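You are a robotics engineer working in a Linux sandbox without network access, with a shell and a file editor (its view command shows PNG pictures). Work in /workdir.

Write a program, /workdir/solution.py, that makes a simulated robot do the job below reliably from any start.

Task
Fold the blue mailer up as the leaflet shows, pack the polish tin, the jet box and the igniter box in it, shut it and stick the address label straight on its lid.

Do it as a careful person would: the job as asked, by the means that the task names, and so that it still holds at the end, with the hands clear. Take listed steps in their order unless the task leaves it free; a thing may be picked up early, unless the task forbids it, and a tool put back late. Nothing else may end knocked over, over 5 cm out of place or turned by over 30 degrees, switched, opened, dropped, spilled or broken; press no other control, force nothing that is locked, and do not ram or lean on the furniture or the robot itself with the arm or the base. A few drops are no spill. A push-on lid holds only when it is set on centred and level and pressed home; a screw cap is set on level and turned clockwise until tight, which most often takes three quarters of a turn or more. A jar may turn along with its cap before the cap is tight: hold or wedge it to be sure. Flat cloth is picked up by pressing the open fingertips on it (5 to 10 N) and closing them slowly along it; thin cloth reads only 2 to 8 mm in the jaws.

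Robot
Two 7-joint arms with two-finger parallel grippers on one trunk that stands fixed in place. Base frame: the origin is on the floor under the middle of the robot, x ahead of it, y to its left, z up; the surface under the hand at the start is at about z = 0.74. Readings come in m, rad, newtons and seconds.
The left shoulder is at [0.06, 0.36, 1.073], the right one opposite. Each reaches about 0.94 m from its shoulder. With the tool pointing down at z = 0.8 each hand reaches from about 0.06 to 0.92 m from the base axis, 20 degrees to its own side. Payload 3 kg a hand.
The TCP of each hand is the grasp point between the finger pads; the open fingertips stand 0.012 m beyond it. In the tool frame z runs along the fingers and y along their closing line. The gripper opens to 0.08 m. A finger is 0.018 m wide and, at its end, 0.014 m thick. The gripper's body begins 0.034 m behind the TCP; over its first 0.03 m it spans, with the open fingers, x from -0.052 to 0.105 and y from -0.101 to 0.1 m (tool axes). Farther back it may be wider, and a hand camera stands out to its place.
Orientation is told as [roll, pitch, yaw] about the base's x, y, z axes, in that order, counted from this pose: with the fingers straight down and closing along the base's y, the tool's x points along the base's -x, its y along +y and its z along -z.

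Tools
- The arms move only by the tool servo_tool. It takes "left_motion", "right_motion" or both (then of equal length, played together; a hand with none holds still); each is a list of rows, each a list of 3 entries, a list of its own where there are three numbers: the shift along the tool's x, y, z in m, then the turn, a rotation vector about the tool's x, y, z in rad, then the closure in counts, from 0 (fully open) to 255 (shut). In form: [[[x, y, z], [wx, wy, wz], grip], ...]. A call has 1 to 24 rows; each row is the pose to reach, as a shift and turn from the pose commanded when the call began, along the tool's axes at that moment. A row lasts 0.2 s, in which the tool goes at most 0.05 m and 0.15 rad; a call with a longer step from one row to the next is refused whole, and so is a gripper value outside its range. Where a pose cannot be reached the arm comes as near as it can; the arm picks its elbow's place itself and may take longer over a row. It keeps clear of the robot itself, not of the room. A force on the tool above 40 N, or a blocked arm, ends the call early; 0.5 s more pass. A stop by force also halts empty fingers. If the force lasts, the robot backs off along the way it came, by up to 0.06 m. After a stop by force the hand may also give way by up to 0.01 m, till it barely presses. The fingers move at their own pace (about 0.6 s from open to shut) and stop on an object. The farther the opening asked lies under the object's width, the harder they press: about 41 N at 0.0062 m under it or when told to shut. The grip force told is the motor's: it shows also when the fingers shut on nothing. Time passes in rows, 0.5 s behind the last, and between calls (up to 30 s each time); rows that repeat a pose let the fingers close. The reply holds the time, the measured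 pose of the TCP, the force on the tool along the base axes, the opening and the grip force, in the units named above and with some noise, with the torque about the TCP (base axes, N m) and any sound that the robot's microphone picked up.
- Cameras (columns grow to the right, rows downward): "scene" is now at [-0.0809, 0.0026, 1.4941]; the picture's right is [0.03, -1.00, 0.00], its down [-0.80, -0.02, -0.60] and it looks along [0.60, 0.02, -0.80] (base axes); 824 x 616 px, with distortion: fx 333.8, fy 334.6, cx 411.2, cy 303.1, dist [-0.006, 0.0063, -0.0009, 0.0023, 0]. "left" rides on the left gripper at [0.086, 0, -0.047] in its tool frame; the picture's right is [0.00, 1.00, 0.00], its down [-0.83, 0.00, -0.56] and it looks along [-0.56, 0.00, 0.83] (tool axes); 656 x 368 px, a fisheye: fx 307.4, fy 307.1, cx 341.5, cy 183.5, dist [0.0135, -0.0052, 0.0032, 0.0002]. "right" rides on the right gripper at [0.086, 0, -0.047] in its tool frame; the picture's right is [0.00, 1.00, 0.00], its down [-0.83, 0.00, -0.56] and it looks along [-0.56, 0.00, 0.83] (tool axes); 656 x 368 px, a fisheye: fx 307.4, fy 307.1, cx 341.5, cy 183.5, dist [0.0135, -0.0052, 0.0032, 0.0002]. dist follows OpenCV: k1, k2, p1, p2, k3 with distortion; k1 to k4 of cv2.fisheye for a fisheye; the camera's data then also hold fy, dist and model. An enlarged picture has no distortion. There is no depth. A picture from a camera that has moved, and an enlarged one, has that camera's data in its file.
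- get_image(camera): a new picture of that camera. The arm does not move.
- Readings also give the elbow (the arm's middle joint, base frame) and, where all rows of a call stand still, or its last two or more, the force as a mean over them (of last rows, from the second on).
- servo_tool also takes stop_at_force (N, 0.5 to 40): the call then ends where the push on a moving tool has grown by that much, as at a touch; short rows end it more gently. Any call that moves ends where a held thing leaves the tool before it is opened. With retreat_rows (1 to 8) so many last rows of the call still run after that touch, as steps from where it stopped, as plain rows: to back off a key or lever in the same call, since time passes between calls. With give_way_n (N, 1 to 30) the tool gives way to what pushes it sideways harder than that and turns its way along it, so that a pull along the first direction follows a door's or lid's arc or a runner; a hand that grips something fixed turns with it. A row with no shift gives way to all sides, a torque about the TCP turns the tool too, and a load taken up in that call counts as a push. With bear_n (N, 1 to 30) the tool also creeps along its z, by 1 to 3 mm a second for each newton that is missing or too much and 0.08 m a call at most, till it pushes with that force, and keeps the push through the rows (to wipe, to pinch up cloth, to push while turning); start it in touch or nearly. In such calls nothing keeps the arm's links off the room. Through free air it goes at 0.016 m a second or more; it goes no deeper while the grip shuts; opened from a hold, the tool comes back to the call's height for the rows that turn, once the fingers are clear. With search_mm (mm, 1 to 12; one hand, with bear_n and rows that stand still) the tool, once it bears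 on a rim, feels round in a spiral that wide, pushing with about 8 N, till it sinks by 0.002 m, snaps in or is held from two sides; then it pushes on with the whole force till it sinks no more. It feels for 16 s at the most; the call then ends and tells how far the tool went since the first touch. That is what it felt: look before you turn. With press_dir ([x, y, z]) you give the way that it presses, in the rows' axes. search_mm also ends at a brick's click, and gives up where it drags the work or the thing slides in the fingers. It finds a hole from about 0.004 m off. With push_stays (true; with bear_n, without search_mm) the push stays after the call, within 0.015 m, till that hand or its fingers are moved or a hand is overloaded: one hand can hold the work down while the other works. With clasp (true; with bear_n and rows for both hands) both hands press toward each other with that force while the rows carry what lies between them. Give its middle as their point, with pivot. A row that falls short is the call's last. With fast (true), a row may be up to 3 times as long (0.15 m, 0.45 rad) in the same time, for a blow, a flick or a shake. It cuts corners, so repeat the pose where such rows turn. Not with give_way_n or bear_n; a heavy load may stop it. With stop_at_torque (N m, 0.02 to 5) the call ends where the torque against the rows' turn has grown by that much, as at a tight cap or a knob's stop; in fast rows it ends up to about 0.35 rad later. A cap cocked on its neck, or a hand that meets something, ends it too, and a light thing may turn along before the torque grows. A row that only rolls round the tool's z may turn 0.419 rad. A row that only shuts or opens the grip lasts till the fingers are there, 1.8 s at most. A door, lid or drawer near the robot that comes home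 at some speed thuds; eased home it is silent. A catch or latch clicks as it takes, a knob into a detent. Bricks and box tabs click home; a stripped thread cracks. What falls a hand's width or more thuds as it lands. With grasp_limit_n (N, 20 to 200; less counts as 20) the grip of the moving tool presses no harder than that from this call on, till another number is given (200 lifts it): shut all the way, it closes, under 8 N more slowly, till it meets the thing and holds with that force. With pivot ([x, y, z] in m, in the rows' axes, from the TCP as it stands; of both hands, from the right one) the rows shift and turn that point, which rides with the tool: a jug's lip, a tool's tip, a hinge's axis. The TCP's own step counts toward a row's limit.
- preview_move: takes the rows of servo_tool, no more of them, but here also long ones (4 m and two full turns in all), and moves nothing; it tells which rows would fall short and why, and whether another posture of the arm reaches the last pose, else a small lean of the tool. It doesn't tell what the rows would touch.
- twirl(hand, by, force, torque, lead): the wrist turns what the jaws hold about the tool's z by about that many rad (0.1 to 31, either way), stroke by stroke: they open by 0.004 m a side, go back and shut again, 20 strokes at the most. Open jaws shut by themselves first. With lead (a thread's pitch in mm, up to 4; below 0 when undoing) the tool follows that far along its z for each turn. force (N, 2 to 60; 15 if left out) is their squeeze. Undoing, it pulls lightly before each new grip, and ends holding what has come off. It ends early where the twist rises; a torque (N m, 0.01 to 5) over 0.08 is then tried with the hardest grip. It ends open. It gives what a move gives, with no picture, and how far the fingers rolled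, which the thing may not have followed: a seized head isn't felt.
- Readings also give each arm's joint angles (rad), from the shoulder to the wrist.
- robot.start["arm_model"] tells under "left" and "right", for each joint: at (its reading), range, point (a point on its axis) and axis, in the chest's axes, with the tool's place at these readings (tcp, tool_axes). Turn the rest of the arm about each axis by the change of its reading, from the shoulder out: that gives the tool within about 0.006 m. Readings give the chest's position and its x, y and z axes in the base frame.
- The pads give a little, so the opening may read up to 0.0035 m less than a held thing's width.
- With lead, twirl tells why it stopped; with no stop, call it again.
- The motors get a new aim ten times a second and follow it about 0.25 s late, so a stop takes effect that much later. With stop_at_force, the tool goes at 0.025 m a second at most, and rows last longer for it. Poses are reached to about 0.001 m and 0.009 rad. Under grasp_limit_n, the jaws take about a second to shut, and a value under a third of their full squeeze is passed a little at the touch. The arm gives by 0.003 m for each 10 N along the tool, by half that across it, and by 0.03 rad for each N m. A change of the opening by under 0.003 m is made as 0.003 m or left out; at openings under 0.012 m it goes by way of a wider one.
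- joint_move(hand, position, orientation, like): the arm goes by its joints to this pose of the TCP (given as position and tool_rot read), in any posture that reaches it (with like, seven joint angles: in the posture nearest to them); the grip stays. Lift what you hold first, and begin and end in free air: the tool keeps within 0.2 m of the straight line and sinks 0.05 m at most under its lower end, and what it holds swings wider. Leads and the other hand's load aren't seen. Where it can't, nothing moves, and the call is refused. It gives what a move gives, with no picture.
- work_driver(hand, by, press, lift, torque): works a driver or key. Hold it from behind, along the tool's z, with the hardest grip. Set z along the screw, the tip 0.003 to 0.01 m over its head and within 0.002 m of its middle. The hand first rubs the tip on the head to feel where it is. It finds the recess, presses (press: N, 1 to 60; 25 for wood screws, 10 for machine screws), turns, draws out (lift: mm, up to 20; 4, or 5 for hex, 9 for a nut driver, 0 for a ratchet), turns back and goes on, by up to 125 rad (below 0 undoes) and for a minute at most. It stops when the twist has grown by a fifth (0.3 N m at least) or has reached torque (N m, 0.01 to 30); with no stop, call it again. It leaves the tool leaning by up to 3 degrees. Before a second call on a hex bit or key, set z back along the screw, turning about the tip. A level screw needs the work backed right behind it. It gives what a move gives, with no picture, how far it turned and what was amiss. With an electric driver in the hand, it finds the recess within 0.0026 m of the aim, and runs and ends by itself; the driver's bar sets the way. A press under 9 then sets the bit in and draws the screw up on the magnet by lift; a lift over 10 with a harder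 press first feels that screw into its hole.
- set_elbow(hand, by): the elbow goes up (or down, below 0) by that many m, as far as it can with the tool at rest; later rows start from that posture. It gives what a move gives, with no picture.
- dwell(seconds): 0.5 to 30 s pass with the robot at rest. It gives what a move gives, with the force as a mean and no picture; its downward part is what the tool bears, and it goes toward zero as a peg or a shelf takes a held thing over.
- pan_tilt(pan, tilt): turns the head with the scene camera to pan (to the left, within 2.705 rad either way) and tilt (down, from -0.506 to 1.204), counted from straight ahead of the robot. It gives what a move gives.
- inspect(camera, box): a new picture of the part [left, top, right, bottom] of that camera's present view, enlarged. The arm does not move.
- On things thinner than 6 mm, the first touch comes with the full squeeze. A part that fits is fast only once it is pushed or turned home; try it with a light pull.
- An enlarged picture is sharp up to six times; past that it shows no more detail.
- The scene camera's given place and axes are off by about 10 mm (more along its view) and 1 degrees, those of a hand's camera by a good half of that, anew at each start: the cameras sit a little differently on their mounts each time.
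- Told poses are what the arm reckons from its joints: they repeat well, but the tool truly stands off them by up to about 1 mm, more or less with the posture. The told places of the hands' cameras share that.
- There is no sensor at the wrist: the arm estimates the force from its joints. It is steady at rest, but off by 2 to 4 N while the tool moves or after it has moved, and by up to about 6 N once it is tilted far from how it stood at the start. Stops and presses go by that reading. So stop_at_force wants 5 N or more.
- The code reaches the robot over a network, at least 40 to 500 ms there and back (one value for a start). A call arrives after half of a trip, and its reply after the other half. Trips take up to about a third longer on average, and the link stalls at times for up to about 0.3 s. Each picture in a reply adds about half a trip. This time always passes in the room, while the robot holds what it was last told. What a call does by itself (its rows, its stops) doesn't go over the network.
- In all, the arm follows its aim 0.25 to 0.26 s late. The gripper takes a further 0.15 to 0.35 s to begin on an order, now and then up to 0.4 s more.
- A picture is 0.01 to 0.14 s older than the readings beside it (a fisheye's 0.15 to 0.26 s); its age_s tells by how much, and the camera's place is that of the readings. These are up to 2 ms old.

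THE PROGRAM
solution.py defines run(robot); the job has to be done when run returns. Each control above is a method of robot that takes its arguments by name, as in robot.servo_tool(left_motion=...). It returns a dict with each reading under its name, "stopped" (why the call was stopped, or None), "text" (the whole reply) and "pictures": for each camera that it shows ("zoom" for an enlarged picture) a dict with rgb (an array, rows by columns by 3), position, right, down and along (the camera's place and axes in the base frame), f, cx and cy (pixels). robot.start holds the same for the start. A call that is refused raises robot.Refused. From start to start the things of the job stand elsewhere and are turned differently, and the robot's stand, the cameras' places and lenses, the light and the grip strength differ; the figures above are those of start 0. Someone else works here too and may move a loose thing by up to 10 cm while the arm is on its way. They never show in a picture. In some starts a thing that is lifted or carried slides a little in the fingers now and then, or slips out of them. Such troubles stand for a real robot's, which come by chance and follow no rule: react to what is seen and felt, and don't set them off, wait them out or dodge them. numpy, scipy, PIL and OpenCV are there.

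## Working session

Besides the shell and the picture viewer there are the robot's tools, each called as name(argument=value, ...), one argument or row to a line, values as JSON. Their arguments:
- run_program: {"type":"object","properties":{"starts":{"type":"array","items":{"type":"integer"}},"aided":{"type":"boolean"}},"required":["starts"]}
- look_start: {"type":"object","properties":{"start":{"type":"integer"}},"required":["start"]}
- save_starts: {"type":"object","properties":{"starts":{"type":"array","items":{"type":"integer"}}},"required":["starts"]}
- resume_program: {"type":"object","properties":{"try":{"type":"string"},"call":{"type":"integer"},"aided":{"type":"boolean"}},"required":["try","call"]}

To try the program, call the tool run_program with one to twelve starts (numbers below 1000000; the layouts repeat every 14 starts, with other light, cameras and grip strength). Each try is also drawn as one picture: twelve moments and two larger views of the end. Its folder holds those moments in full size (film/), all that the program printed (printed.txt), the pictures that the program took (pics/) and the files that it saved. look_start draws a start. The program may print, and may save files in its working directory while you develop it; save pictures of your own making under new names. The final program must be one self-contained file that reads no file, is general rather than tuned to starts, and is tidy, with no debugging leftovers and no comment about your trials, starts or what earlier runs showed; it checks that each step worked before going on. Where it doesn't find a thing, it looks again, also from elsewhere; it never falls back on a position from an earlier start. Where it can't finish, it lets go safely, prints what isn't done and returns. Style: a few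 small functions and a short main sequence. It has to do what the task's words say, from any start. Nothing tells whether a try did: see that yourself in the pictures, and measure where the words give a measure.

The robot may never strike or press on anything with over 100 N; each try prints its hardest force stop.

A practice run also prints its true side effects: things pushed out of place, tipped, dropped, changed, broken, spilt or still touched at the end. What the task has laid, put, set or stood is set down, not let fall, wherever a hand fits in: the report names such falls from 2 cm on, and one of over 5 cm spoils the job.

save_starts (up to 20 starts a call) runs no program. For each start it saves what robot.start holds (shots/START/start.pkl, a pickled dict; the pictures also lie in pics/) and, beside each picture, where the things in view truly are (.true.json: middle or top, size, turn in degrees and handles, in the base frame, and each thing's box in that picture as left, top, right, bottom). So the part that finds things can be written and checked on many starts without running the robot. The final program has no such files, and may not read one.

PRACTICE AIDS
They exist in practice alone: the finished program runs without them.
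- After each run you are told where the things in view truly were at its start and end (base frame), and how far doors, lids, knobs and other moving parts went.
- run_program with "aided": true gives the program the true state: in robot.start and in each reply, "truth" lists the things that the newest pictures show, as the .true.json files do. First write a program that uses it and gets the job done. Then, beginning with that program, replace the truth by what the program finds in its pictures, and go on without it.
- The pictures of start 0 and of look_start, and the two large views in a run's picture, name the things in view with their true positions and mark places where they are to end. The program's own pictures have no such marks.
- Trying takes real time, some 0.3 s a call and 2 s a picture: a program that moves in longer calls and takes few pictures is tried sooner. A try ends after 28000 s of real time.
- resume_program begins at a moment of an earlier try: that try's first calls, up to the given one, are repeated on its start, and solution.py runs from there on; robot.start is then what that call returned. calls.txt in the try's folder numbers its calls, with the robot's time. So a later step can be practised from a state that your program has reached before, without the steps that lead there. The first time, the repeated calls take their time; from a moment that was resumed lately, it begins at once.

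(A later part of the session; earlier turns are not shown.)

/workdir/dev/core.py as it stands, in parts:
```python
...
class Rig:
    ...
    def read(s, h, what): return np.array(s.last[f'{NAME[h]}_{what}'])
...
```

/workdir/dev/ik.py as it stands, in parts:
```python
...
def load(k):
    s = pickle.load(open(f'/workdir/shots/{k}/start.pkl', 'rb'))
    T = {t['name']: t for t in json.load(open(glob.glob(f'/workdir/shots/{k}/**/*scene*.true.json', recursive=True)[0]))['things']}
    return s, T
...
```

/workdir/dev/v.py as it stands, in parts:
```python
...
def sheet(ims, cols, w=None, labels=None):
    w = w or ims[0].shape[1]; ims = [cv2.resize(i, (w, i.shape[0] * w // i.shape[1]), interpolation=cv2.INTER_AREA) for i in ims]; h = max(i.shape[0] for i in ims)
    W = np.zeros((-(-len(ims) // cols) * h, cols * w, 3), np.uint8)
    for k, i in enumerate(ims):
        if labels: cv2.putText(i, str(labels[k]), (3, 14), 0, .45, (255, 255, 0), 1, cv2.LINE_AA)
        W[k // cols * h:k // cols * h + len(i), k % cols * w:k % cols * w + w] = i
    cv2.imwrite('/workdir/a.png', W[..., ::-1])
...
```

```bash
cd /workdir && cat dev/chk.py dev/geo.py dev/ik.py dev/zones.py && cat runs/081*/printed.txt | cut -c1-220 && ls runs | tail -8
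```

```text
"""Local checks: reach, arm-arm clearance, hand vs card."""
import sys; sys.path.insert(0, '/workdir/dev')
from ik import *
import geo
exec(open('/workdir/dev/core.py').read()); exec(open('/workdir/dev/dbg.py').read())
def seg(a, b, c, d):
    s = np.linspace(0, 1, 14)[:, None]; P, Q = a + (b - a) * s, c + (d - c) * s
    return np.linalg.norm(P[:, None] - Q[None], axis=2).min()
def caps(arm, q):
    x, R, P, A = arm.fk(q); x = x * 1000; P = P * 1000; z, y = R[:, 2], R[:, 1]
    A[4] *= np.sign(A[4] @ (P[5] - P[3])); A[5] *= np.sign(arm.A[5] @ np.cross([0, 0, 1], arm.P[6] - arm.P[5])) * -np.sign(arm.P[0][1])
    return {'hand': (x - 68 * z - 72 * y, x - 68 * z + 72 * y, 33), 'l7': (x - 130 * z, x - 240 * z, 47), 'l6': (x - 207 * z, P[5], 48), 'w': (P[5] - 20 * A[5], P[5] + 65 * A[5], 48),
            'fore': (P[5] + 55 * A[5], P[5] - 190 * A[4] + 40 * A[5], 40), 'fore2': (P[5] - 200 * A[4], P[3], 62)}
_L = {}
def layout(k):
    if k not in _L:
        s, T = load(k); _L[k] = (truth_frame(T.values()), {h: Arm(s, NAME[h]) for h in NAME}, T)
    return _L[k]
def seed(arm, h, p, R):
    q = arm.q0.copy(); d = p[:2] - arm.P[0][:2]; az = np.arctan2(d[1], d[0]); yaw = np.degrees(np.arctan2(-R[1, 0], -R[0, 0]))
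    mid = arm.lim[6].mean(); j7 = (-h * (az - np.radians(yaw)) - mid + np.pi) % (2 * np.pi) - np.pi + mid
    return np.array([-h * az, .2, 0, 2.0, 0, 1.0, np.clip(j7, *arm.lim[6])])
def check(tag, poses, angles=None, gaps={}, layouts=(0, 4, 8, 10, 13, 1), limit=5, skip=()):
    """poses: hand -> (tip uvh, R, point)"""
    worst = (9, None); near = (999,); bad = []
    for k in layouts:
        M, arms, _ = layout(k); C = {}
        for h, w in poses.items():
            p, R = M.pose(*w); q, e, m = arms[h].ik(p / 1000, R, seed(arms[h], h, p / 1000, R)); C[h] = caps(arms[h], q)
            if e > 5e-4: bad.append(f'{NAME[h][0]}{k}')
            elif m.min() < worst[0]: worst = (round(m.min(), 2), f'{NAME[h][0]}{k}j{m.argmin() + 1}')
        if len(C) == 2: near = min(near, min((round(seg(*a[:2], *b[:2]) - a[2] - b[2]), k, n, m) for n, a in C[LEFT].items() for m, b in C[RIGHT].items()))
    F = Frame([0, 0, 0], 0); H = {h: geo.place(geo.hand_parts(gaps.get(h, 0)), *F.pose(*w)) for h, w in poses.items()}; hits = []
    if angles is not None:
        S = geo.solids(angles)
        for h in H: hits += [(NAME[h][0], float(d), a, b) for d, a, b in geo.clear(H[h], S, limit, skip) if not (a[:3] == 'pad' and abs(d) < .3)]
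    if len(H) == 2: hits += [('lr', float(d), a, b) for d, a, b in geo.clear(H[LEFT], H[RIGHT], limit) if b != 'table']
    print(tag, 'UNREACH ' + ','.join(bad) if bad else '', 'margin %s %s' % worst, near if len(near) > 1 else '', ' '.join('%s:%s/%s=%.0f' % (h, a, b, d) for h, d, a, b in hits))
    return H
def picture(scenes, views=((0, 35), (90, 5), (0, 89.9)), size=330):
    rows = [np.hstack([geo.draw([(geo.solids(A), (90, 140, 220))] + [(G, (235, 235, 225) if h == LEFT else (240, 200, 170)) for h, G in H.items()], v, size) for v in views]) for H, A in scenes]
    cv2.imwrite('/workdir/a.png', np.vstack(rows)[..., ::-1])
_C = {}
def solve(k, h, w):
    key = (k, h, tuple(np.round(w[0], 1)), w[1].round(3).tobytes(), tuple(w[2]) if len(w) > 2 else None)
    if key not in _C:
        M, arms, _ = layout(k); p, R = M.pose(*w); q, e, m = arms[h].ik(p / 1000, R, seed(arms[h], h, p / 1000, R), 30)
        _C[key] = (caps(arms[h], q), m.min() if e < 5e-4 else -1, m.argmin() + 1, q)
    return _C[key]
def score(poses, layouts):
    mm, dd = 9, 999
    for k in layouts:
        S = {h: solve(k, h, w) for h, w in poses.items()}; mm = min(mm, *[s[1] for s in S.values()])
        if len(S) == 2: dd = min(dd, min(seg(*a[:2], *b[:2]) - a[2] - b[2] for a in S[LEFT][0].values() for b in S[RIGHT][0].values()))
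    return round(mm, 2), round(dd)
"""Local geometry model: hand, arm, mailer; distances and drawing (mm, mailer frame)."""
import numpy as np, cv2, pickle, itertools
from scipy.spatial.transform import Rotation as Rot
from scipy.spatial import ConvexHull
def box(x, y, z): return np.array(list(itertools.product(x, y, z)), float)
def ring(r, z, n=12, c=(0, 0)): return np.array([[c[0] + r * np.cos(a), c[1] + r * np.sin(a), k] for a in np.arange(n) * 2 * np.pi / n for k in z])
def hand_parts(o):
    P = {}
    for s, n in ((1, '+'), (-1, '-')):
        y = lambda a, b: (s * (o / 2 + a), s * (o / 2 + b))
        P['pad' + n] = box((-9, 9), y(0, 14), (-8, 12))
        P['shank' + n] = np.vstack([box((-9, 9), y(8, 15), (-8,)), box((-10.5, 10.5), y(12, 26), (-26, -36))])
    P['body'] = np.vstack([box((-18, 18), (-94, 94), (-34,)), box((-20, 20), (-101, 101), (-42,)), box((-30, 30), (-92, 92), (-88, -100)), box((-20, 20), (-100, 100), (-100,))])
    P['block'] = box((-53, -30), (-16, 16), (-50, -90))
    c, a, d = np.array([86, 0, -47.]), np.array([-.56, 0, .83]), np.array([-.83, 0, -.56])
    P['cam'] = np.array([c + i * a + j * d + [0, k, 0] for i in (-28, -2) for j in (-12, 12) for k in (-12, 12)])
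    P['stalk'] = np.vstack([box((28,), (-6, 6), (-98, -86)), box((90,), (-6, 6), (-74, -62))])
    P['wrist'] = ring(45, (-112, -200))
    P['knob'] = box((-28, 24), (-88, -30), (-110, -160))
    P['plug'] = box((-12, 12), (40, 100), (-100, -135))
    return P
def pan(pts): return np.array(pts, float)
EAR = [(0, -28.5), (4, -29.5), (53, -29.5), (56, -26.5), (56, 15), (32, 27), (0, 28.5)]
def panels(A):
    """A: angles in degrees by name. Returns name -> (origin, axes, 2D polygon (t away from the hinge, w along it))."""
    g = lambda n: np.radians(A.get(n, 0)); out = {}
    def child(par, at, d, ang, name, poly):
        o, X = par; e = X @ np.array([d[0], d[1], 0.]); n = X[:, 2]; w = np.cross(n, e)
        Y = np.column_stack([e * np.cos(ang) + n * np.sin(ang), w, n * np.cos(ang) - e * np.sin(ang)])
        f = (o + X @ np.array([at[0], at[1], 0.]), Y); out[name] = (*f, pan(poly)); return f
    rect = lambda t, w: [(0, -w), (t, -w), (t, w), (0, w)]
    base = (np.array([0, 0, 1.5]), np.eye(3)); out['base'] = (*base, pan([(-61.5, -98), (61.5, -98), (61.5, 98), (-61.5, 98)]))
    fw = child(base, (-61.5, 0), (-1, 0), g('FW'), 'FW', rect(62.5, 96.5)); bw = child(base, (61.5, 0), (1, 0), g('BW'), 'BW', rect(63, 96.5))
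    lid = child(bw, (63, 0), (1, 0), g('lid'), 'lid', rect(119.6, 88.5))
    child(lid, (119.6, 0), (1, 0), g('TF'), 'TF', [(0, -83), (40, -83), (51, -76), (56, -62), (56, 62), (51, 76), (40, 83), (0, 83)])
    for s, n in ((1, 'L'), (-1, 'R')):
        child(fw, (32.2, -s * 95), (0, -s), g(n + 'FE'), n + 'FE', [(t, s * w) for t, w in EAR])
        child(bw, (32.2, s * 95), (0, s), g(n + 'BE'), n + 'BE', [(t, -s * w) for t, w in EAR])
        child(lid, (0, s * 87), (0, s), g(n + 'LW'), n + 'LW', [(t, -s * w) for t, w in [(0, 3), (10, 4), (20, 10), (37, 28), (53, 54), (53, 96), (0, 115)]])
        ow = child(base, (0, s * 98.3), (0, s), g(n + 'OW'), n + 'OW', rect(63.1, 63.5))
        wt = child(ow, (63.1, 0), (1, 0), g(n + 'WT'), n + 'WT', rect(6.8, 59.5))
        child(wt, (6.8, 0), (1, 0), g(n + 'IW'), n + 'IW', [(0, -59.5), (62, -57), (65, -45), (65, 45), (62, 57), (0, 59.5)])
    return out
def solids(A): return {n: np.array([o + X @ [t, w, k] for t, w in P for k in (-1.5, 1.5)]) for n, (o, X, P) in panels(A).items()}
def place(parts, p, R): return {n: v @ R.T + p for n, v in parts.items()}
_dirs = np.random.default_rng(0).normal(size=(150, 3)); _dirs /= np.linalg.norm(_dirs, axis=1)[:, None]
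def dist(a, b):
    """signed distance of two convex point sets"""
    ca, cb = a.mean(0), b.mean(0); D = (a[:, None] - b[None]).reshape(-1, 3)
    lo = (D @ _dirs.T).min(0).max()
    if lo > 25: return lo
    return ConvexHull(D, qhull_options='QJ').equations[:, 3].max()
def clear(H, S, limit=6, skip=()):
    r = []
    for n, a in H.items():
        if a[:, 2].min() < limit and not n.startswith('pad'): r.append((round(a[:, 2].min(), 1), n, 'table'))
        for m, b in S.items():
            if (n[:3], m) in skip: continue
            d = dist(a, b)
            if d < limit: r.append((round(d, 1), n, m))
    return sorted(r)
def draw(groups, view, size=420, span=520, centre=(0, 0, 90)):
    az, el = np.radians(view); f = np.array([np.cos(el) * np.cos(az), np.cos(el) * np.sin(az), -np.sin(el)]); r = np.array([np.sin(az), -np.cos(az), 0]); dn = np.cross(f, r)
    im = np.full((size, size, 3), 255, np.uint8); Z = np.full((size, size), 1e9); yy, xx = np.mgrid[:size, :size]
    for G, col in groups:
        for v in G.values():
            q = (v - centre) @ np.column_stack([r, dn, f]) * size / span + [size / 2, size / 2, 0]; h = ConvexHull(q, qhull_options='QJ')
            for s, e in zip(h.simplices, h.equations):
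                if e[2] > -1e-3: continue
                m = np.zeros((size, size), np.uint8); cv2.fillConvexPoly(m, np.round(q[s, :2]).astype(np.int32), 1); m = m > 0
                z = np.clip(-(e[0] * xx[m] + e[1] * yy[m] + e[3]) / e[2], q[s, 2].min(), q[s, 2].max()); k = z < Z[m]
                idx = (yy[m][k], xx[m][k]); Z[idx] = z[k]; im[idx] = np.array(col) * (.62 + .38 * (e[:3] @ [-.35, -.6, -.72]))
    return im
import numpy as np, pickle, json, glob
from scipy.spatial.transform import Rotation as Rot
def load(k):
    s = pickle.load(open(f'/workdir/shots/{k}/start.pkl', 'rb'))
    T = {t['name']: t for t in json.load(open(glob.glob(f'/workdir/shots/{k}/**/*scene*.true.json', recursive=True)[0]))['things']}
    return s, T
def rod(a, t):
    K = np.array([[0, -a[2], a[1]], [a[2], 0, -a[0]], [-a[1], a[0], 0]]); return np.eye(3) + np.sin(t) * K + (1 - np.cos(t)) * K @ K
class Arm:
    def __init__(s, start, h):
        m = start['arm_model'][h]; c = np.array(start['chest position'])
        s.q0 = np.array(m['at']); s.lim = np.array(m['range']); s.P = np.array(m['point']) + c; s.A = np.array(m['axis']); s.A /= np.linalg.norm(s.A, axis=1)[:, None]
        s.tcp = np.array(m['tcp']) + c; s.R = Rot.from_matrix(np.array(m['tool_axes']).T).as_matrix()
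    def fk(s, q):
        R = np.eye(3); t = np.zeros(3); P = []; A = []
        for i in range(7):
            P.append(R @ s.P[i] + t); A.append(R @ s.A[i]); Ri = rod(s.A[i], q[i] - s.q0[i]); t = R @ (s.P[i] - Ri @ s.P[i]) + t; R = R @ Ri
        return R @ s.tcp + t, R @ s.R, np.array(P), np.array(A)
    def ik(s, p, R, q, n=60):
        q = q.copy(); mid = s.lim.mean(1); half = np.diff(s.lim)[:, 0] / 2
        for it in range(n):
            x, Q, P, A = s.fk(q); e = np.r_[p - x, .3 * Rot.from_matrix(R @ Q.T).as_rotvec()]
            if np.linalg.norm(e) < 1e-4 and it > 3: break
            J = np.vstack([np.cross(A, x - P).T, .3 * A.T]); Ji = J.T @ np.linalg.inv(J @ J.T + 1e-4 * np.eye(6))
            g = -.15 * ((q - mid) / half) ** 5; g[2] -= .02 * q[2]
            d = Ji @ e + (np.eye(7) - np.linalg.pinv(J) @ J) @ g; q = np.clip(q + d * min(1, .25 / (abs(d).max() + 1e-9)), s.lim[:, 0], s.lim[:, 1])
        return q, np.linalg.norm(e), (half - abs(q - mid))
import sys; sys.argv=['x']
exec(open('/workdir/dev/dry.py').read().split("if __name__")[0])
SHOW[0]=9
env={'DRY':True}; exec(compile(open('/workdir/solution.py').read(),'sol','exec'),env); f=Fake(9,env)
with contextlib.redirect_stdout(io.StringIO()): env['run'](f)
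groups=[['raise_front','crease_back'],['overfold_back','back_ear','hold_flap','overfold_front','front_ear','take_flap'],['side_wall'],['fold_wing','free_wing','tip_lid','fold_tuck','shut_lid','lay_label','smooth_label','grip_flap','drop_flap']]
ims=[]
for G in groups:
    im=np.full((640,800,3),255,np.uint8); px=lambda P:np.round(np.column_stack([400-P[:,1],400-P[:,0]])).astype(np.int32)
    for zmax,col in ((78,(255,220,180)),(29,(255,120,100))):
        for where,H,A in f.trace:
            if not any(n in where for n in G): continue
            for h in H:
                for n,v in H[h].items():
                    lo=v[v[:,2]<zmax]; hi=v[v[:,2]>=zmax]
                    if not len(lo): continue
                    P=np.vstack([lo]+[a+(hi-a)*((zmax-a[2])/(hi[:,2]-a[2]))[:,None] for a in lo if len(hi)])
                    cv2.fillConvexPoly(im,cv2.convexHull(px(P)),col)
    for n,v in geo.solids({}).items(): cv2.polylines(im,[cv2.convexHull(px(v))],True,(0,0,200))
    for t in range(-400,401,50):
        cv2.line(im,(400+t,0),(400+t,640),(200,200,200)); cv2.line(im,(0,400+t),(800,400+t),(200,200,200)); cv2.putText(im,str(-t),(400+t,12),0,.35,(0,0,0)); cv2.putText(im,str(-t),(0,400+t),0,.35,(0,0,0))
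    ims.append(im)
cv2.imwrite('/workdir/a.png',np.vstack([np.hstack(ims[:2]),np.hstack(ims[2:])])[...,::-1])

== stage 0 at t 0.0
after [0. 0. 1.] y0 t0
== stage 1 at t 3.2
hold r F[-2.9  1.3 20.3] e[0. 0. 0.] o79.6
in l F[-10.1   3.3   1.1] e[-4.4  0.1 -0. ] o0.0
edge found at -2.8932955463205587
down l F[-13.8   6.1  10.6] e[-4.4  0.   4. ] o0.0
  at 72 r 62.8 N 9.4 P 4.8 Fv -6.5
after [4. 0. 1.] y0 t0 FW=33.0
== stage 2 at t 27.0
pinched l F[-0.6  1.   1.4] e[-0.2 -0.7  0.4] o3.0 r F[ 1.4 -0.5 20.4] e[ 2.4 -0.5  0. ] o79.8
hold r F[-6.5 -2.6 17.2] e[0. 0. 0.] o0.0
OFF left 65.3 0.098
halted [36.  1. 57.] y0 t64 BW=63.6 FW=39.1 ROW=1.3
== stage 0 at t 0.0
after [0. 0. 1.] y0 t0
== stage 1 at t 3.2
hold l F[-4.8 -0.4 21.1] e[0. 0. 0.] o79.8
in r F[-9.8 -3.   2.5] e[-3.7 -1.1  0.2] o0.0
edge found at -3.263941669655935
down r F[-13.8  -5.4  11.6] e[-4.3 -0.9  4. ] o0.0
  at 72 r 63.2 N 9.3 P 4.5 Fv 2.4
after [4. 0. 1.] y1 t0 FW=32.2
== stage 2 at t 24.2
pinched l F[ 2.8 -2.5 20.8] e[2.7 0.6 0. ] o80.1 r F[-2.2  0.9 -0.2] e[-0.4 -0.6  0. ] o2.8
hold l F[-4.5  2.1 18. ] e[0. 0. 0.] o0.0
after (left lid wing at 28.7) [51. -1.  2.] y1 t0 FW=51.1
== stage 3 at t 53.5
hold l F[-8.3  2.  22.9] e[0. 0. 0.] o79.5
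lid l F[-8.5  2.  24.8] e[ 0.3 -0.4  0. ] o79.5 r F[ 0.  -1.8  2.2] e[-0.9 -0.8  0.3] o79.8
   (lid at 138.7) [0. 0. 1.] y0 t0 FW=51.0 LIW=0.6 lid=8.5 TF=2.1
after [0. 0. 2.] y0 t0 BW=61.4 FW=51.0 LIW=0.6
== stage 4 at t 77.2
   [0. 0. 2.] y0 t0 BW=39.6 LIW=0.6 RBE=171.3
after [ 1. -0.  2.] y0 t0 LIW=0.6 RBE=89.7
== stage 5 at t 90.7
hold r F[-1.6 -1.8 21.5] e[0. 0. 0.] o70.3
   [-1.  0.  2.] y0 t0 BW=39.2 LBE=171.5 RBE=89.6 RIW=0.9 RWT=-0.8
after [-1.  0.  2.] y0 t0 LBE=90.2 RBE=89.6 RIW=0.9 RWT=-0.8
== stage 6 at t 114.2
over l F[-6.3  2.8 27.1] e[ 1.  -1.  11.4] o0.0 r F[-0.4  0.6 22.7] e[ 0.5  0.2 -0.1] o70.3
   [ 1. -0.  1.] y0 t0 FW=147.3 LBE=90.1 LFE=-21.1 RBE=89.6 RFE=-21.2 RIW=1.0 RWT=-0.9
rest [ 1. -0.  2.] y0 t0 FW=79.7 LBE=90.1 LFE=-7.7 RBE=89.6 RFE=-7.7 RIW=1.0 RWT=-0.9
after [ 1. -0.  2.] y0 t0 FW=79.7 LBE=90.1 LFE=-7.7 RBE=89.6 RFE=-7.7 RIW=1.0 RWT=-0.9
== stage 7 at t 126.6
front ear l F[ 0.3  0.1 -0.5] e[-0.4  0.5  0.3] o50.4
   [0. 0. 2.] y0 t0 LBE=90.1 LFE=39.0 RBE=89.6 RFE=-7.7 RIW=1.0 RWT=-0.9
   [0. 0. 2.] y0 t0 FW=79.8 LFE=36.0 RBE=89.6 RFE=-7.7 RIW=1.0 RWT=-0.9
front ear l F[1.9 1.8 1. ] e[-0.3 -0.4  0.7] o50.1
   [0. 0. 2.] y0 t0 FW=74.8 LBE=90.1 LFE=135.7 RBE=89.6 RFE=-7.7 RIW=1.0 RWT=-0.9
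front ear l F[ 2.4 -1.6 -0.3] e[-0.7 -0.4  0.2] o12.6
   [0. 0. 2.] y0 t0 FW=88.9 LBE=90.1 LFE=167.8 RBE=89.6 RFE=-7.7 RIW=1.0 RWT=-0.9
< truncated lines 232-237 >
... -1.  2.] y0 t0 FW=80.1 LBE=90.1 LFE=86.9 RFE=35.6 RIW=0.8 RWT=-0.9
front ear r F[ 0.5 -1.2  1. ] e[0.1 0.3 0.3] o50.4
   [-0. -1.  1.] y0 t0 FW=75.9 LBE=90.0 LFE=86.9 RBE=89.5 RFE=137.2 RWT=-0.9
front ear r F[-1.9 -1.3 -1.2] e[-0.   0.3  0.6] o12.9
   [ 2. -1.  2.] y1 t0 FW=85.4 LBE=90.0 LFE=86.9 RBE=89.5 RFE=169.3 RWT=-0.9
after [ 2. -1.  1.] y1 t0 FW=80.2 LBE=90.0 LFE=86.9 RBE=89.5 RFE=89.5 RWT=-0.9
== stage 9 at t 171.2
lid l F[-0.9  0.5 22.1] e[ 1.1 -0.6  0. ] o80.1 r F[0.7 0.8 1.5] e[0.5 0.9 0.3] o80.1
flap l F[-0.9 -0.1 22.6] e[ 1.2 -0.6  0. ] o80.1 r F[-1.2 -0.1  9.1] e[ 1.6 -0.   4.2] o2.5
after (lid at 88.8) [0. 0. 2.] y0 t0 LBE=90.0 LFE=86.8 lid=2.6 RBE=89.5
== stage 10 at t 184.8
STOPPED stopped in row 13 (left hand): the force on the tool passed its limit at 44 N (the readings are from after the stop); the commanded pose is now the measured one ('left', array([472.,  99., 819.]), array([ 3. , -0
halted (lid at 88.8) [-0. -2.  1.] y0 t0 FW=80.5 LBE=90.1 LFE=90.8 LIW=11.6 LOW=86.2 LWT=78.0 lid=2.7
== stage 0 at t 0.0
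after [0. 0. 1.] y0 t0
== stage 1 at t 3.8
hold l F[-5.6 -0.3 18.7] e[0. 0. 0.] o80.2
in r F[-8.5 -2.1  1. ] e[-3.9 -0.7 -0.1] o0.0
edge found at -3.4576016313842928
down r F[-14.9  -5.7  12.6] e[-4.6 -0.7  4.1] o0.0
  at 72 r 60.4 N 5.2 P 2.7 Fv 0.4
after [ 4. -1.  1.] y1 t0 FW=33.3
== stage 2 at t 28.3
pinched l F[ 2.3 -2.1 19.5] e[3.5 0.8 0.1] o80.2 r F[ 0.4  0.9 -0.7] e[-0.3  0.5  0.6] o2.7
hold l F[-5.5  3.6 17.8] e[0. 0. 0.] o0.0
after (left lid wing at 27.5) [-34.  -1.   2.] y2 t0 FW=49.6
== stage 3 at t 62.8
hold l F[-5.3  1.7 21.7] e[0. 0. 0.] o80.2
lid l F[-6.7  1.8 25.8] e[ 0.3 -0.1  0. ] o80.2 r F[-0.3  1.1  0. ] e[ 0.2 -0.  -0.3] o79.8
   (lid at 138.3) [0. 0. 2.] y0 t0 FW=49.6 LIW=0.6 lid=8.5 TF=2.1
after [0. 0. 2.] y0 t0 BW=64.2 FW=49.6 LIW=0.6
== stage 4 at t 91.0
   [1. 0. 1.] y0 t0 BW=39.1 LIW=0.6 RBE=171.4
after [ 1. -1.  2.] y0 t0 LIW=0.6 RBE=95.8
== stage 5 at t 107.0
hold r F[-2.8 -1.7 23. ] e[0. 0. 0.] o69.9
   [0. 1. 2.] y0 t0 BW=36.5 LBE=171.6 RBE=95.8 RIW=1.0 RWT=-0.8
after [0. 1. 2.] y0 t0 LBE=94.3 RBE=95.7 RIW=1.0 RWT=-0.9
== stage 6 at t 134.1
over l F[-5.9 -1.1 29.5] e[ 2.1 -1.5 11.7] o0.0 r F[-1.9 -1.4 22.7] e[0.5 0.1 0. ] o69.9
   [ 1. -1.  1.] y0 t0 FW=148.1 LBE=94.3 LFE=-23.8 RBE=95.7 RFE=-23.8 RIW=0.9 RWT=-0.8
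rest [1. 0. 2.] y0 t0 FW=82.0 LBE=94.3 LFE=-10.0 RBE=95.7 RFE=-10.0 RIW=1.0 RWT=-0.9
after [1. 0. 2.] y0 t0 FW=82.0 LBE=94.3 LFE=-10.0 RBE=95.7 RFE=-10.0 RIW=1.0 RWT=-0.9
== stage 7 at t 148.6
front ear l F[-1.  -1.8  1.5] e[0.4 0.2 0. ] o50.5
   [0. 0. 2.] y0 t0 LBE=94.3 LFE=37.3 RBE=95.7 RFE=-10.0 RIW=1.0 RWT=-0.9
   [0. 0. 2.] y0 t0 FW=82.2 LFE=34.8 RBE=95.7 RFE=-10.0 RIW=1.0 RWT=-0.9
front ear l F[ 3.6 -2.1  0.4] e[ 0.3 -0.3 -0.5] o50.5
   [0. 0. 2.] y0 t0 FW=77.2 LBE=94.2 LFE=137.2 RBE=95.7 RFE=-10.0 RIW=1.0 RWT=-0.9
front ear l F[ 2.8 -0.6  2.7] e[ 0.8 -0.3 -0.1] o11.8
   [ 1. -1.  2.] y-1 t0 FW=88.5 LBE=94.2 LFE=169.1 RBE=95.7 RFE=-10.0 RIW=1.0 RWT=-0.9
after [ 1. -1.  2.] y-1 t0 FW=82.3 LBE=92.5 LFE=92.2 RBE=95.7 RFE=-10.0 RIW=1.0 RWT=-0.9
== stage 8 at t 171.7
hold l F[-5.7  0.9 22.8] e[0. 0. 0.] o79.4
front ear r F[-1.9 -1.2 -0.9] e[-0.5  0.3  1.4] o50.2
   [0. 0. 2.] y1 t0 LBE=92.5 LFE=92.2 RBE=95.7 RFE=37.3 RIW=0.8 RWT=-0.8
   [0. 0. 2.] y1 t0 FW=82.5 LBE=92.5 LFE=92.2 RFE=35.4 RIW=0.8 RWT=-0.8
front ear r F[ 0.6  0.  -0.4] e[-0.4  0.   1.4] o50.2
   [0. 0. 2.] y1 t0 FW=77.4 LBE=92.5 LFE=92.1 RBE=95.7 RFE=137.8 RWT=-0.8
front ear r F[-0.8  0.3 -0.1] e[ 0.2 -0.1  1.5] o11.8
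   [1. 0. 2.] y1 t0 FW=87.7 LBE=92.5 LFE=92.1 RBE=95.7 RFE=169.2 RWT=-0.8
after [1. 0. 2.] y1 t0 FW=82.6 LBE=92.4 LFE=92.1 LIW=0.6 RBE=94.0 RFE=91.8 RWT=-0.8
== stage 9 at t 202.2
lid l F[-3.  -0.9 23.3] e[ 0.8 -0.3  0.1] o79.4 r F[ 0.3  0.3 -0.7] e[-0.  -0.1  0.1] o80.2
flap l F[-2.8 -1.1 23.6] e[ 0.9 -0.3  0.1] o79.4 r F[-0.1 -0.3  5.7] e[ 0.6 -0.1  3.6] o2.7
after (lid at 88.8) [-1.  0.  1.] y0 t0 LBE=92.4 LFE=92.1 lid=2.5 RBE=94.0
== stage 10 at t 218.9
deep l F[ 0.  -1.7  3.4] e[0.7 0.1 0.1] o31.2 r F[ 0.4 -0.6  6.1] e[ 1.6 -0.2  3.5] o2.7
   [0. 0. 1.] y0 t0 BW=87.2 FW=84.0 LBE=90.7 LFE=89.3 LIW=63.4 LOW=88.6 LWT=88.2 lid=2.8
loaded l F[ 0.6 -1.6 12.6] e[ 1.4 -0.9  5.6] o14.4 r F[ 0.7 -1.1  3.4] e[ 1.2 -0.3  3.5] o2.7
   [0. 0. 1.] y0 t0 BW=87.4 FW=83.1 LBE=89.5 LFE=89.5 LIW=100.7 LOW=89.4 LWT=72.5 lid=2.9
shut l F[ 0.9 -6.9 12.5] e[ 2.2 -3.5  5.5] o8.7 r F[1.3 2.7 3.3] e[0.8 1.3 3.6] o2.7
   (lid at 89.3) [1. 2. 1.] y0 t0 FW=83.3 LBE=89.6 LFE=89.6 LIW=107.6 LOW=89.9 LWT=72.5 lid=3.1
NOTE heard: click, click
loose l F[ 0.6  4.  14.2] e[2.2 1.5 5.7] o12.9 r F[-0.2  1.3  4.6] e[0.7 1.2 3.6] o2.7
   [1. 2. 1.] y0 t0 BW=88.0 FW=85.8 LBE=91.0 LFE=91.0 LIW=93.1 LOW=90.5 LWT=86.2 lid=2.3
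seated l F[-1.3  4.3 20.8] e[2.3 1.3 8.4] o12.9 r F[-0.6  1.8  4.3] e[0.6 1.1 3.5] o2.7
   [1. 1. 1.] y0 t0 BW=88.1 FW=86.2 LBE=91.0 LFE=91.0 LIW=90.6 LOW=90.5 LWT=88.7 lid=2.2
after (lid at 89.3) [0. 0. 2.] y0 t0 LBE=89.5 LFE=89.5 LIW=91.0 LOW=89.5 LWT=88.3 lid=0.6 RBE=93.9 TF=0.6
== stage 11 at t 255.9
after (lid at 89.3) [-1. -1.  1.] y0 t0 FW=87.9 LBE=89.5 LFE=89.5 LIW=91.0 LOW=89.6 LWT=88.3
== stage 12 at t 262.6
flap l F[-0.2 -1.7  7.8] e[0.8 0.3 2.7] o2.7 r F[ 1.5  0.7 -0.7] e[ 0.  -1.  -0.1] o50.2
after [-1. 81.  2.] y0 t0 BW=89.1 LBE=89.5 LFE=89.5 LIW=91.1 LOW=89.6 LWT=88.3 lid=1.2
== stage 13 at t 274.0
deep l F[ 2.1 -1.1  8.2] e[1.  0.5 2.8] o2.7 r F[0.9 2.1 1.2] e[-0.4  0.4  1.5] o31.9
   [0. 0. 2.] y0 t0 BW=89.1 FW=88.0 lid=0.9 RBE=89.6 RFE=89.6 RIW=51.5 ROW=89.1 RWT=97.9
loaded l F[ 1.8 -0.4  6.9] e[0.5 0.7 2.8] o2.7 r F[-5.3  0.3 23.3] e[ 0.7  2.  11. ] o16.7
   (lid at 89.8) [1. 0. 1.] y0 t0 FW=88.0 lid=1.6 RBE=89.5 RFE=89.5 RIW=89.5 ROW=89.4 RWT=79.1
shut l F[ 1.1 -3.8  8.5] e[0.6 0.1 2.8] o2.7 r F[ 1.   8.9 18.1] e[1.2 4.3 9.9] o8.7
   (lid at 89.8) [ 1. -1.  1.] y0 t0 FW=87.5 lid=1.3 RBE=89.6 RFE=89.6 RIW=108.6 ROW=89.9 RWT=71.6
NOTE heard: click, click
loose l F[ 1.2 -3.5  8.3] e[0.7 0.  2.8] o2.7 r F[-0.6 -5.2 10.1] e[ 0.3 -2.1  5.3] o12.9
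   (lid at 89.8) [ 1. -1.  1.] y0 t0 FW=89.0 lid=1.2 RBE=90.4 RFE=90.1 RIW=90.0 ROW=90.4 RWT=90.1
seated l F[ 1.1 -3.2  8.3] e[0.6 0.1 2.8] o2.7 r F[-3.2 -7.6 17.7] e[ 0.4 -1.8  8.3] o12.9
   (lid at 89.8) [ 1. -1.  1.] y0 t0 FW=89.1 lid=1.2 RBE=90.9 RFE=90.9 RIW=89.4 ROW=90.5 RWT=90.1
after (lid at 90.7) [3. 1. 2.] y0 t0 LWT=88.0 lid=1.1 RBE=89.6 RFE=89.5 RIW=89.5 ROW=89.6 RWT=89.8 TF=-0.9
== stage 14 at t 309.9
after [ -3. -84.   2.] y4 t0 BW=90.0 LBE=89.5 LFE=89.5 LIW=91.3 LOW=89.6 LWT=88.0 lid=0.9 TF=-0.8
== stage 15 at t 316.8
after (lid at 90.1) [3. 1. 1.] y0 t0 LBE=89.5 LFE=89.5 LIW=91.3 LOW=89.6 LWT=88.0 TF=-0.7
== stage 16 at t 322.7
polish tin [679. 363. 757.] -76.0 -30
gripped l F[ 0.4 -1.3  0.1] e[0.7 0.2 0.4] o52.1
low l F[-0.7 -1.1 -0.3] e[1.1 0.  0.6] o52.1
open l F[-0.5 -1.3  1.3] e[1.  0.1 0.7] o60.8
   polish tin [ 1. 42. 11.] -46.0
   jet box [ -1. 277.  15.] -131.0
   igniter box [123. 335.  17.] -84.0
after [0. 0. 1.] y0 t0 BW=90.0 FW=89.4 LBE=89.5 LFE=89.5 LIW=91.3 LOW=89.6 LWT=88.0 TF=-0.7
== stage 17 at t 343.7
jet box [482. 276. 755.] -127.0 -127.0
gripped l F[ 1.2 -0.3  2.5] e[ 1.  -0.1  0. ] o39.5
low l F[ 1.4 -1.9  3.5] e[ 0.7 -0.1  0.3] o39.5
open l F[ 1.7 -2.6  2.8] e[ 0.7 -0.2  0.3] o46.7
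   polish tin [ 1. 42. 11.] -46.0
   jet box [ -0. -48.  11.] -2.0
   igniter box [123. 335.  17.] -84.0
after [0. 0. 1.] y0 t0 BW=90.0 FW=89.4 LFE=89.5 LIW=91.3 LWT=88.0 RWT=89.8 TF=-0.7
== stage 18 at t 369.7
igniter box [601. 343. 757.] -80.0 -80.0
gripped l F[ 1.6 -0.8  1.3] e[ 0.7  0.4 -0.3] o31.2
low l F[ 1.4 -0.9  0.8] e[ 0.8 -0.8 -0.2] o31.2
open l F[ 1.5 -1.1  1.1] e[ 1.  -0.5  0. ] o39.1
   polish tin [ 1. 42. 11.] -46.0
   jet box [ -0. -48.  11.] -2.0
   igniter box [ 1. -8. 11.] 0.0
after [0. 0. 1.] y0 t0 BW=90.0 FW=89.4 LBE=89.5 LFE=89.5 LIW=91.3 LOW=89.6 LWT=88.0 TF=-0.7
== stage 19 at t 392.2
flap l F[ 0.7 -2.1  0.7] e[ 0.   0.2 -0.2] o39.1 r F[ 0.2 -1.2  7.8] e[ 0.7 -0.1  4.4] o2.7
after [0. 0. 2.] y0 t0 BW=90.0 RBE=89.5 RFE=89.5 RIW=89.6 ROW=89.6 RWT=89.8
== stage 20 at t 401.8
wing l F[1.1 2.  3.3] e[-0.2  0.9  0.5] o50.2 r F[-0.1  0.1  8.2] e[0.3 0.1 4.3] o2.7
   [-2. -1.  2.] y1 t0 BW=90.2 LBE=89.5 LFE=89.5 LIW=91.3 LLW=88.7 LOW=89.6 LWT=88.0
wing l F[-0.7  0.2  2.8] e[0.2 0.6 0.1] o50.2 r F[0.7 0.1 8.4] e[ 0.7 -0.1  4.3] o2.7
   [0. 0. 2.] y0 t0 BW=90.2 LBE=89.5 LFE=89.5 LIW=91.3 LLW=139.0 LOW=89.6 LWT=88.0
wing l F[-0.6 -1.4  1.7] e[0.  0.1 0.4] o8.0 r F[1.8 0.4 6.8] e[1.  0.1 4.3] o2.7
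   [0. 1. 2.] y0 t0 BW=90.2 LBE=89.5 LFE=89.5 LIW=91.4 LLW=169.7 LOW=89.6 LWT=88.0
wing l F[-2.7 -1.6  2.4] e[-1.  -0.2  0.5] o5.3 r F[3.2 0.2 7.3] e[ 1.6 -0.2  4.4] o2.7
   [0. 1. 2.] y0 t0 BW=90.1 LBE=89.5 LFE=89.5 LIW=91.4 LLW=172.0 LOW=89.6 LWT=88.0 TF=0.6
after [0. 1. 2.] y0 t0 BW=90.1 LBE=89.5 LFE=89.5 LIW=91.4 LLW=172.0 LOW=89.6 LWT=88.0 TF=0.7
== stage 21 at t 417.8
after (left lid wing at 100.8) [0. 0. 1.] y0 t0 LBE=89.5 LFE=89.5 LIW=91.4 LLW=99.5 LOW=89.6 LWT=87.9 RWT=89.7
== stage 22 at t 431.7
flap l F[ 1.8 -0.5  9.4] e[1.  0.4 3.5] o2.7 r F[ 0.4  1.4 -0.4] e[-0.  -0.4 -0.2] o49.8
after [ 1. -0.  2.] y0 t0 BW=90.1 LBE=89.5 LFE=89.5 LIW=91.4 LLW=99.5 LOW=89.6 LWT=87.9
== stage 23 at t 440.6
wing l F[ 1.4 -2.9  8.7] e[0.6 0.2 3.5] o2.7 r F[-1.5 -3.8 -0.4] e[-0.6 -0.7  0.8] o49.8
   [-2.  0.  2.] y0 t0 BW=90.2 LLW=99.5 RBE=89.5 RFE=89.5 RIW=89.6 RLW=88.4 ROW=89.6 RWT=89.7
wing l F[ 2.  -2.7  8.4] e[1.1 0.6 3.5] o2.7 r F[-2.7 -2.9 -1. ] e[-0.6 -0.7  0.5] o49.8
   [0. 0. 2.] y0 t0 BW=90.2 LLW=99.5 RBE=89.5 RFE=89.5 RIW=89.6 RLW=136.3 ROW=89.6 RWT=89.7
wing l F[ 1.4 -4.1  6.9] e[0.7 0.1 3.4] o2.7 r F[-1.2 -1.7 -0.5] e[-0.3 -1.   1.5] o7.6
   [0. 0. 2.] y0 t0 BW=90.4 LLW=99.5 RBE=89.6 RFE=89.5 RIW=89.7 RLW=169.9 ROW=89.6 RWT=89.6
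wing l F[ 2.8 -2.9  6.9] e[1.8 0.6 3.2] o2.7 r F[-4.5 -5.4  0.8] e[-1.5 -0.4  1.5] o5.3
   [0. 0. 2.] y0 t0 BW=90.3 LLW=99.5 RBE=89.5 RFE=89.5 RIW=89.7 RLW=172.0 ROW=89.6 RWT=89.6 TF=0.8
after [0. 0. 2.] y0 t0 BW=90.2 LLW=99.5 RBE=89.5 RFE=89.5 RIW=89.7 RLW=172.0 ROW=89.6 RWT=89.6 TF=0.8
== stage 24 at t 456.9
tipped l F[ 0.9 -3.2 -1. ] e[-0.3  0.7 -0.7] o50.2 r F[1.2 0.7 2. ] e[ 0.  -0.2  1.5] o4.9
after [6. 4. 3.] y-3 t1 BW=91.2 FW=89.5 lid=28.1 RBE=89.6 RFE=89.5 RIW=89.8 RLW=172.0 ROW=89.6 RWT=89.5
== stage 25 at t 465.3
tuck l F[ 1.3 -3.3  3.5] e[-0.3  0.9  1. ] o60.0 r F[-0.2 -2.5  0.1] e[0.1 0.1 0.2] o4.9
after (lid at 105.4) [ 1. -2.  2.] y0 t0 LLW=99.4 LWT=87.7 lid=28.8 RBE=89.6 RFE=89.5 RIW=89.8 RLW=172.0 ROW=89.6 RWT=89.5 TF=110.1
== stage 26 at t 472.3
after [0. 1. 1.] y-1 t0 BW=91.2 FW=89.5 LIW=91.7 LLW=99.4 LOW=89.6 LWT=87.7 lid=28.8 RLW=103.4 RWT=89.5 TF=110.5
== stage 27 at t 480.6
shut l F[-0.9 -2.2  8.5] e[0.3 0.1 3.1] o76.8
   [2. 0. 1.] y0 t0 BW=91.2 FW=89.6 LFE=89.5 LIW=91.8 LLW=99.4 LOW=89.6 LWT=87.6 lid=53.7 RLW=103.3 TF=109.5
shut l F[ 2.7 -2.1  8.9] e[ 1.4 -0.   3.2] o77.1
   [2. 0. 1.] y0 t0 BW=91.2 FW=89.6 LFE=89.5 LIW=91.8 LLW=99.4 LOW=89.6 LWT=87.5 lid=61.7 RLW=103.3 TF=108.3
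shut l F[ 4.3 -0.1  7.3] e[1.1 0.1 2.6] o77.1
   [1. 0. 1.] y0 t0 BW=91.2 FW=89.4 LFE=89.5 LIW=91.9 LLW=99.4 LOW=89.6 LWT=87.4 lid=71.2 RLW=103.3 TF=102.5
shut l F[-0.4 -0.7 10.8] e[0.5 0.3 4.1] o77.5
   [1. 0. 1.] y0 t0 BW=91.2 FW=89.4 LFE=89.5 LIW=91.9 LLW=99.4 LOW=89.6 LWT=87.4 lid=80.3 RLW=103.2 TF=97.8
after [1. 0. 1.] y0 t0 BW=91.1 FW=89.4 LFE=89.5 LIW=91.9 LLW=99.4 LOW=89.6 LWT=87.4 lid=80.5 RLW=103.2 TF=97.7
== stage 28 at t 490.4
home l F[-0.2 -0.2 17.6] e[0.8 0.1 6.2] o76.4
after [0. 0. 1.] y0 t0 BW=90.6 FW=89.8 LFE=89.5 LIW=92.1 LLW=99.4 LWT=87.2 lid=91.5 RLW=103.2 RWT=89.1 TF=88.1
== stage 29 at t 496.4
raised [0.511, 0.004, 0.741] y0 t0 LWT=87 LOW=90 LIW=92 LLW=99 LFE=90 LBE=90 lid=92 BW=91
    [([0.584, -0.411, 0.827], [0.07, 0.095, 0.0], 15.0, 0, [0.815, 0.839]), ([0.614, -0.403, 0.777], [0.12, 0.118, 0.075], 15.0, 0, [0.74, 0.815])]
pinched r F[ 0.7 -0.8  4.9] e[ 0.8 -0.8  0.4] o0.4
pinched [0.511, 0.004, 0.741] y0 t0 LWT=87 LOW=90 LIW=92 LLW=99 lid=92 BW=91 TF=88 FW=90
    [([0.573, -0.414, 0.839], [0.07, 0.095, 0.0], 15.0, 49, [0.815, 0.863]), ([0.614, -0.403, 0.777], [0.12, 0.118, 0.075], 15.0, 0, [0.74, 0.815])]
off r F[-0.9 -1.9 -0.8] e[ 0.4 -0.8 -1.5] o0.4
off [0.511, 0.004, 0.741] y0 t0 LWT=87 LOW=90 LIW=92 LLW=99 lid=92 BW=91 TF=88 FW=90
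    [([0.585, -0.411, 0.887], [0.07, 0.095, 0.0], 14.0, 55, [0.847, 0.926]), ([0.614, -0.403, 0.777], [0.12, 0.118, 0.075], 15.0, 0, [0.74, 0.815])]
after [0. 0. 1.] y0 t0 BW=90.6 FW=89.8 LFE=89.5 LIW=92.1 LLW=99.4 LOW=89.6 LWT=87.2 lid=91.5 TF=88.1
== stage 30 at t 516.9
over [0.511, 0.004, 0.741] y0 t0 lid=92 RWT=89 RLW=103 RIW=90 ROW=90 RFE=90 TF=88 FW=90 BW=91 LWT=87
    [([0.534, -0.016, 0.849], [0.07, 0.095, 0.0], -2.0, 56, [0.81, 0.889])]
touch [0.511, 0.004, 0.741] y0 t0 lid=92 RWT=89 RLW=103 RIW=90 TF=88 FW=90 ROW=90 RFE=90 BW=91 LWT=87
    [([0.531, -0.016, 0.839], [0.07, 0.095, 0.0], -2.0, 42, [0.806, 0.872])]
laid r F[-1.2 -1.6 -1.1] e[-0.1 -0.3  0.7] o0.4
laid [0.511, 0.004, 0.741] y0 t0 lid=92 RWT=89 RLW=103 TF=88 FW=90 RIW=90 ROW=90 BW=91 LLW=99 LWT=87
    [([0.519, -0.016, 0.825], [0.07, 0.095, 0.0], -2.0, 21, [0.805, 0.844])]
pressed l F[-0.1 -0.5  4.7] e[1.2 0.2 1.7] o0.0 r F[ 2.4 -2.  -1.3] e[ 0.2 -0.2  0.4] o0.4
pressed [0.511, 0.004, 0.741] y0 t0 lid=92 BW=91 RWT=89 RLW=103 TF=88 FW=90 RIW=90 ROW=90 LLW=99 LWT=87
    [([0.519, -0.016, 0.824], [0.07, 0.095, 0.0], -2.0, 25, [0.804, 0.844])]
open l F[ 0.4 -2.   4.5] e[ 1.1 -0.5  1.5] o0.0 r F[ 0.1 -1.1 -0.5] e[ 0.  -0.3  1. ] o24.3
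open [0.511, 0.004, 0.741] y0 t0 lid=91 BW=91 RWT=89 RLW=103 TF=88 FW=90 RIW=90 ROW=90 LLW=99 LWT=87
    [([0.516, -0.016, 0.82], [0.07, 0.095, 0.0], -3.0, 10, [0.804, 0.836])]
back l F[ 0.5 -1.8  4.6] e[ 1.2 -0.5  1.5] o0.0 r F[-0.2 -1.3  0.1] e[0.2 0.4 0.8] o24.3
back [0.511, 0.004, 0.741] y0 t0 lid=92 BW=91 RWT=89 TF=88 FW=90 RLW=103 RIW=90 ROW=90 LLW=99 LWT=87
    [([0.513, -0.016, 0.817], [0.07, 0.095, 0.0], -2.0, 15, [0.804, 0.829])]
back l F[ 0.4 -1.9  4.9] e[ 1.2 -0.6  1.5] o0.0 r F[-0.8 -2.4 -0.7] e[ 0.2 -0.4  1.5] o24.3
back [0.511, 0.004, 0.741] y0 t0 lid=92 BW=91 FW=90 TF=88 RWT=89 RLW=103 RIW=90 ROW=90 LLW=99 LWT=87
    [([0.511, -0.016, 0.804], [0.07, 0.095, 0.0], -2.0, 2, [0.802, 0.806])]
after [0. 0. 1.] y0 t0 BW=90.7 FW=89.7 LLW=99.3 LWT=87.2 lid=91.5 RIW=90.2 RLW=103.2 ROW=89.6 RWT=89.1 TF=88.1
== stage 31 at t 547.6
dab l F[-1.9  1.8 11.8] e[ 0.3 -1.2  5. ] o29.6
dab l F[-0.2  0.6 10.7] e[-0.1 -0.7  4.5] o29.6
dab l F[-1.3  1.1  9.6] e[ 0.6 -1.1  3.8] o29.6
dab l F[ 1.  -1.3  6.9] e[ 0.1 -1.2  3.2] o30.0
dab l F[ 0.8 -0.1  5.6] e[ 0.5 -0.5  2.7] o29.6
dab l F[-0.3  1.   4.4] e[ 0.6 -0.8  2.2] o29.6
done [0.511, 0.004, 0.741] y0 t0 LWT=87 LOW=90 LLW=99 LIW=92 RWT=89 RFE=90 ROW=90 lid=92 RIW=90 RLW=103
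    [([0.511, -0.016, 0.804], [0.07, 0.095, 0.0], -2.0, 2, [0.802, 0.806])]
after [0. 0. 1.] y0 t0 BW=90.7 LFE=89.5 LIW=92.2 LLW=99.3 LOW=89.6 LWT=87.2 lid=91.5 RFE=89.5 RIW=90.2 RLW=103.2 ROW=89.6 RWT=89.1
083_start11
083_start4
083_start6
083_start8
084_start11
084_start4
084_start6
084_start8
```

```bash
cd /workdir && python3 - <<'E'
import glob,cv2,numpy as np
exec(open('dev/v.py').read())
ims=[]
for k in range(14):
    st=pickle.load(open(f'shots/{k}/start.pkl','rb')); im=st['pictures']['scene']['rgb'][110:470,120:740]
    ims.append((255*(im/255)**.75).astype(np.uint8))
sheet(ims,3,620,list(range(14)))
E
```

```text
(no output)
```

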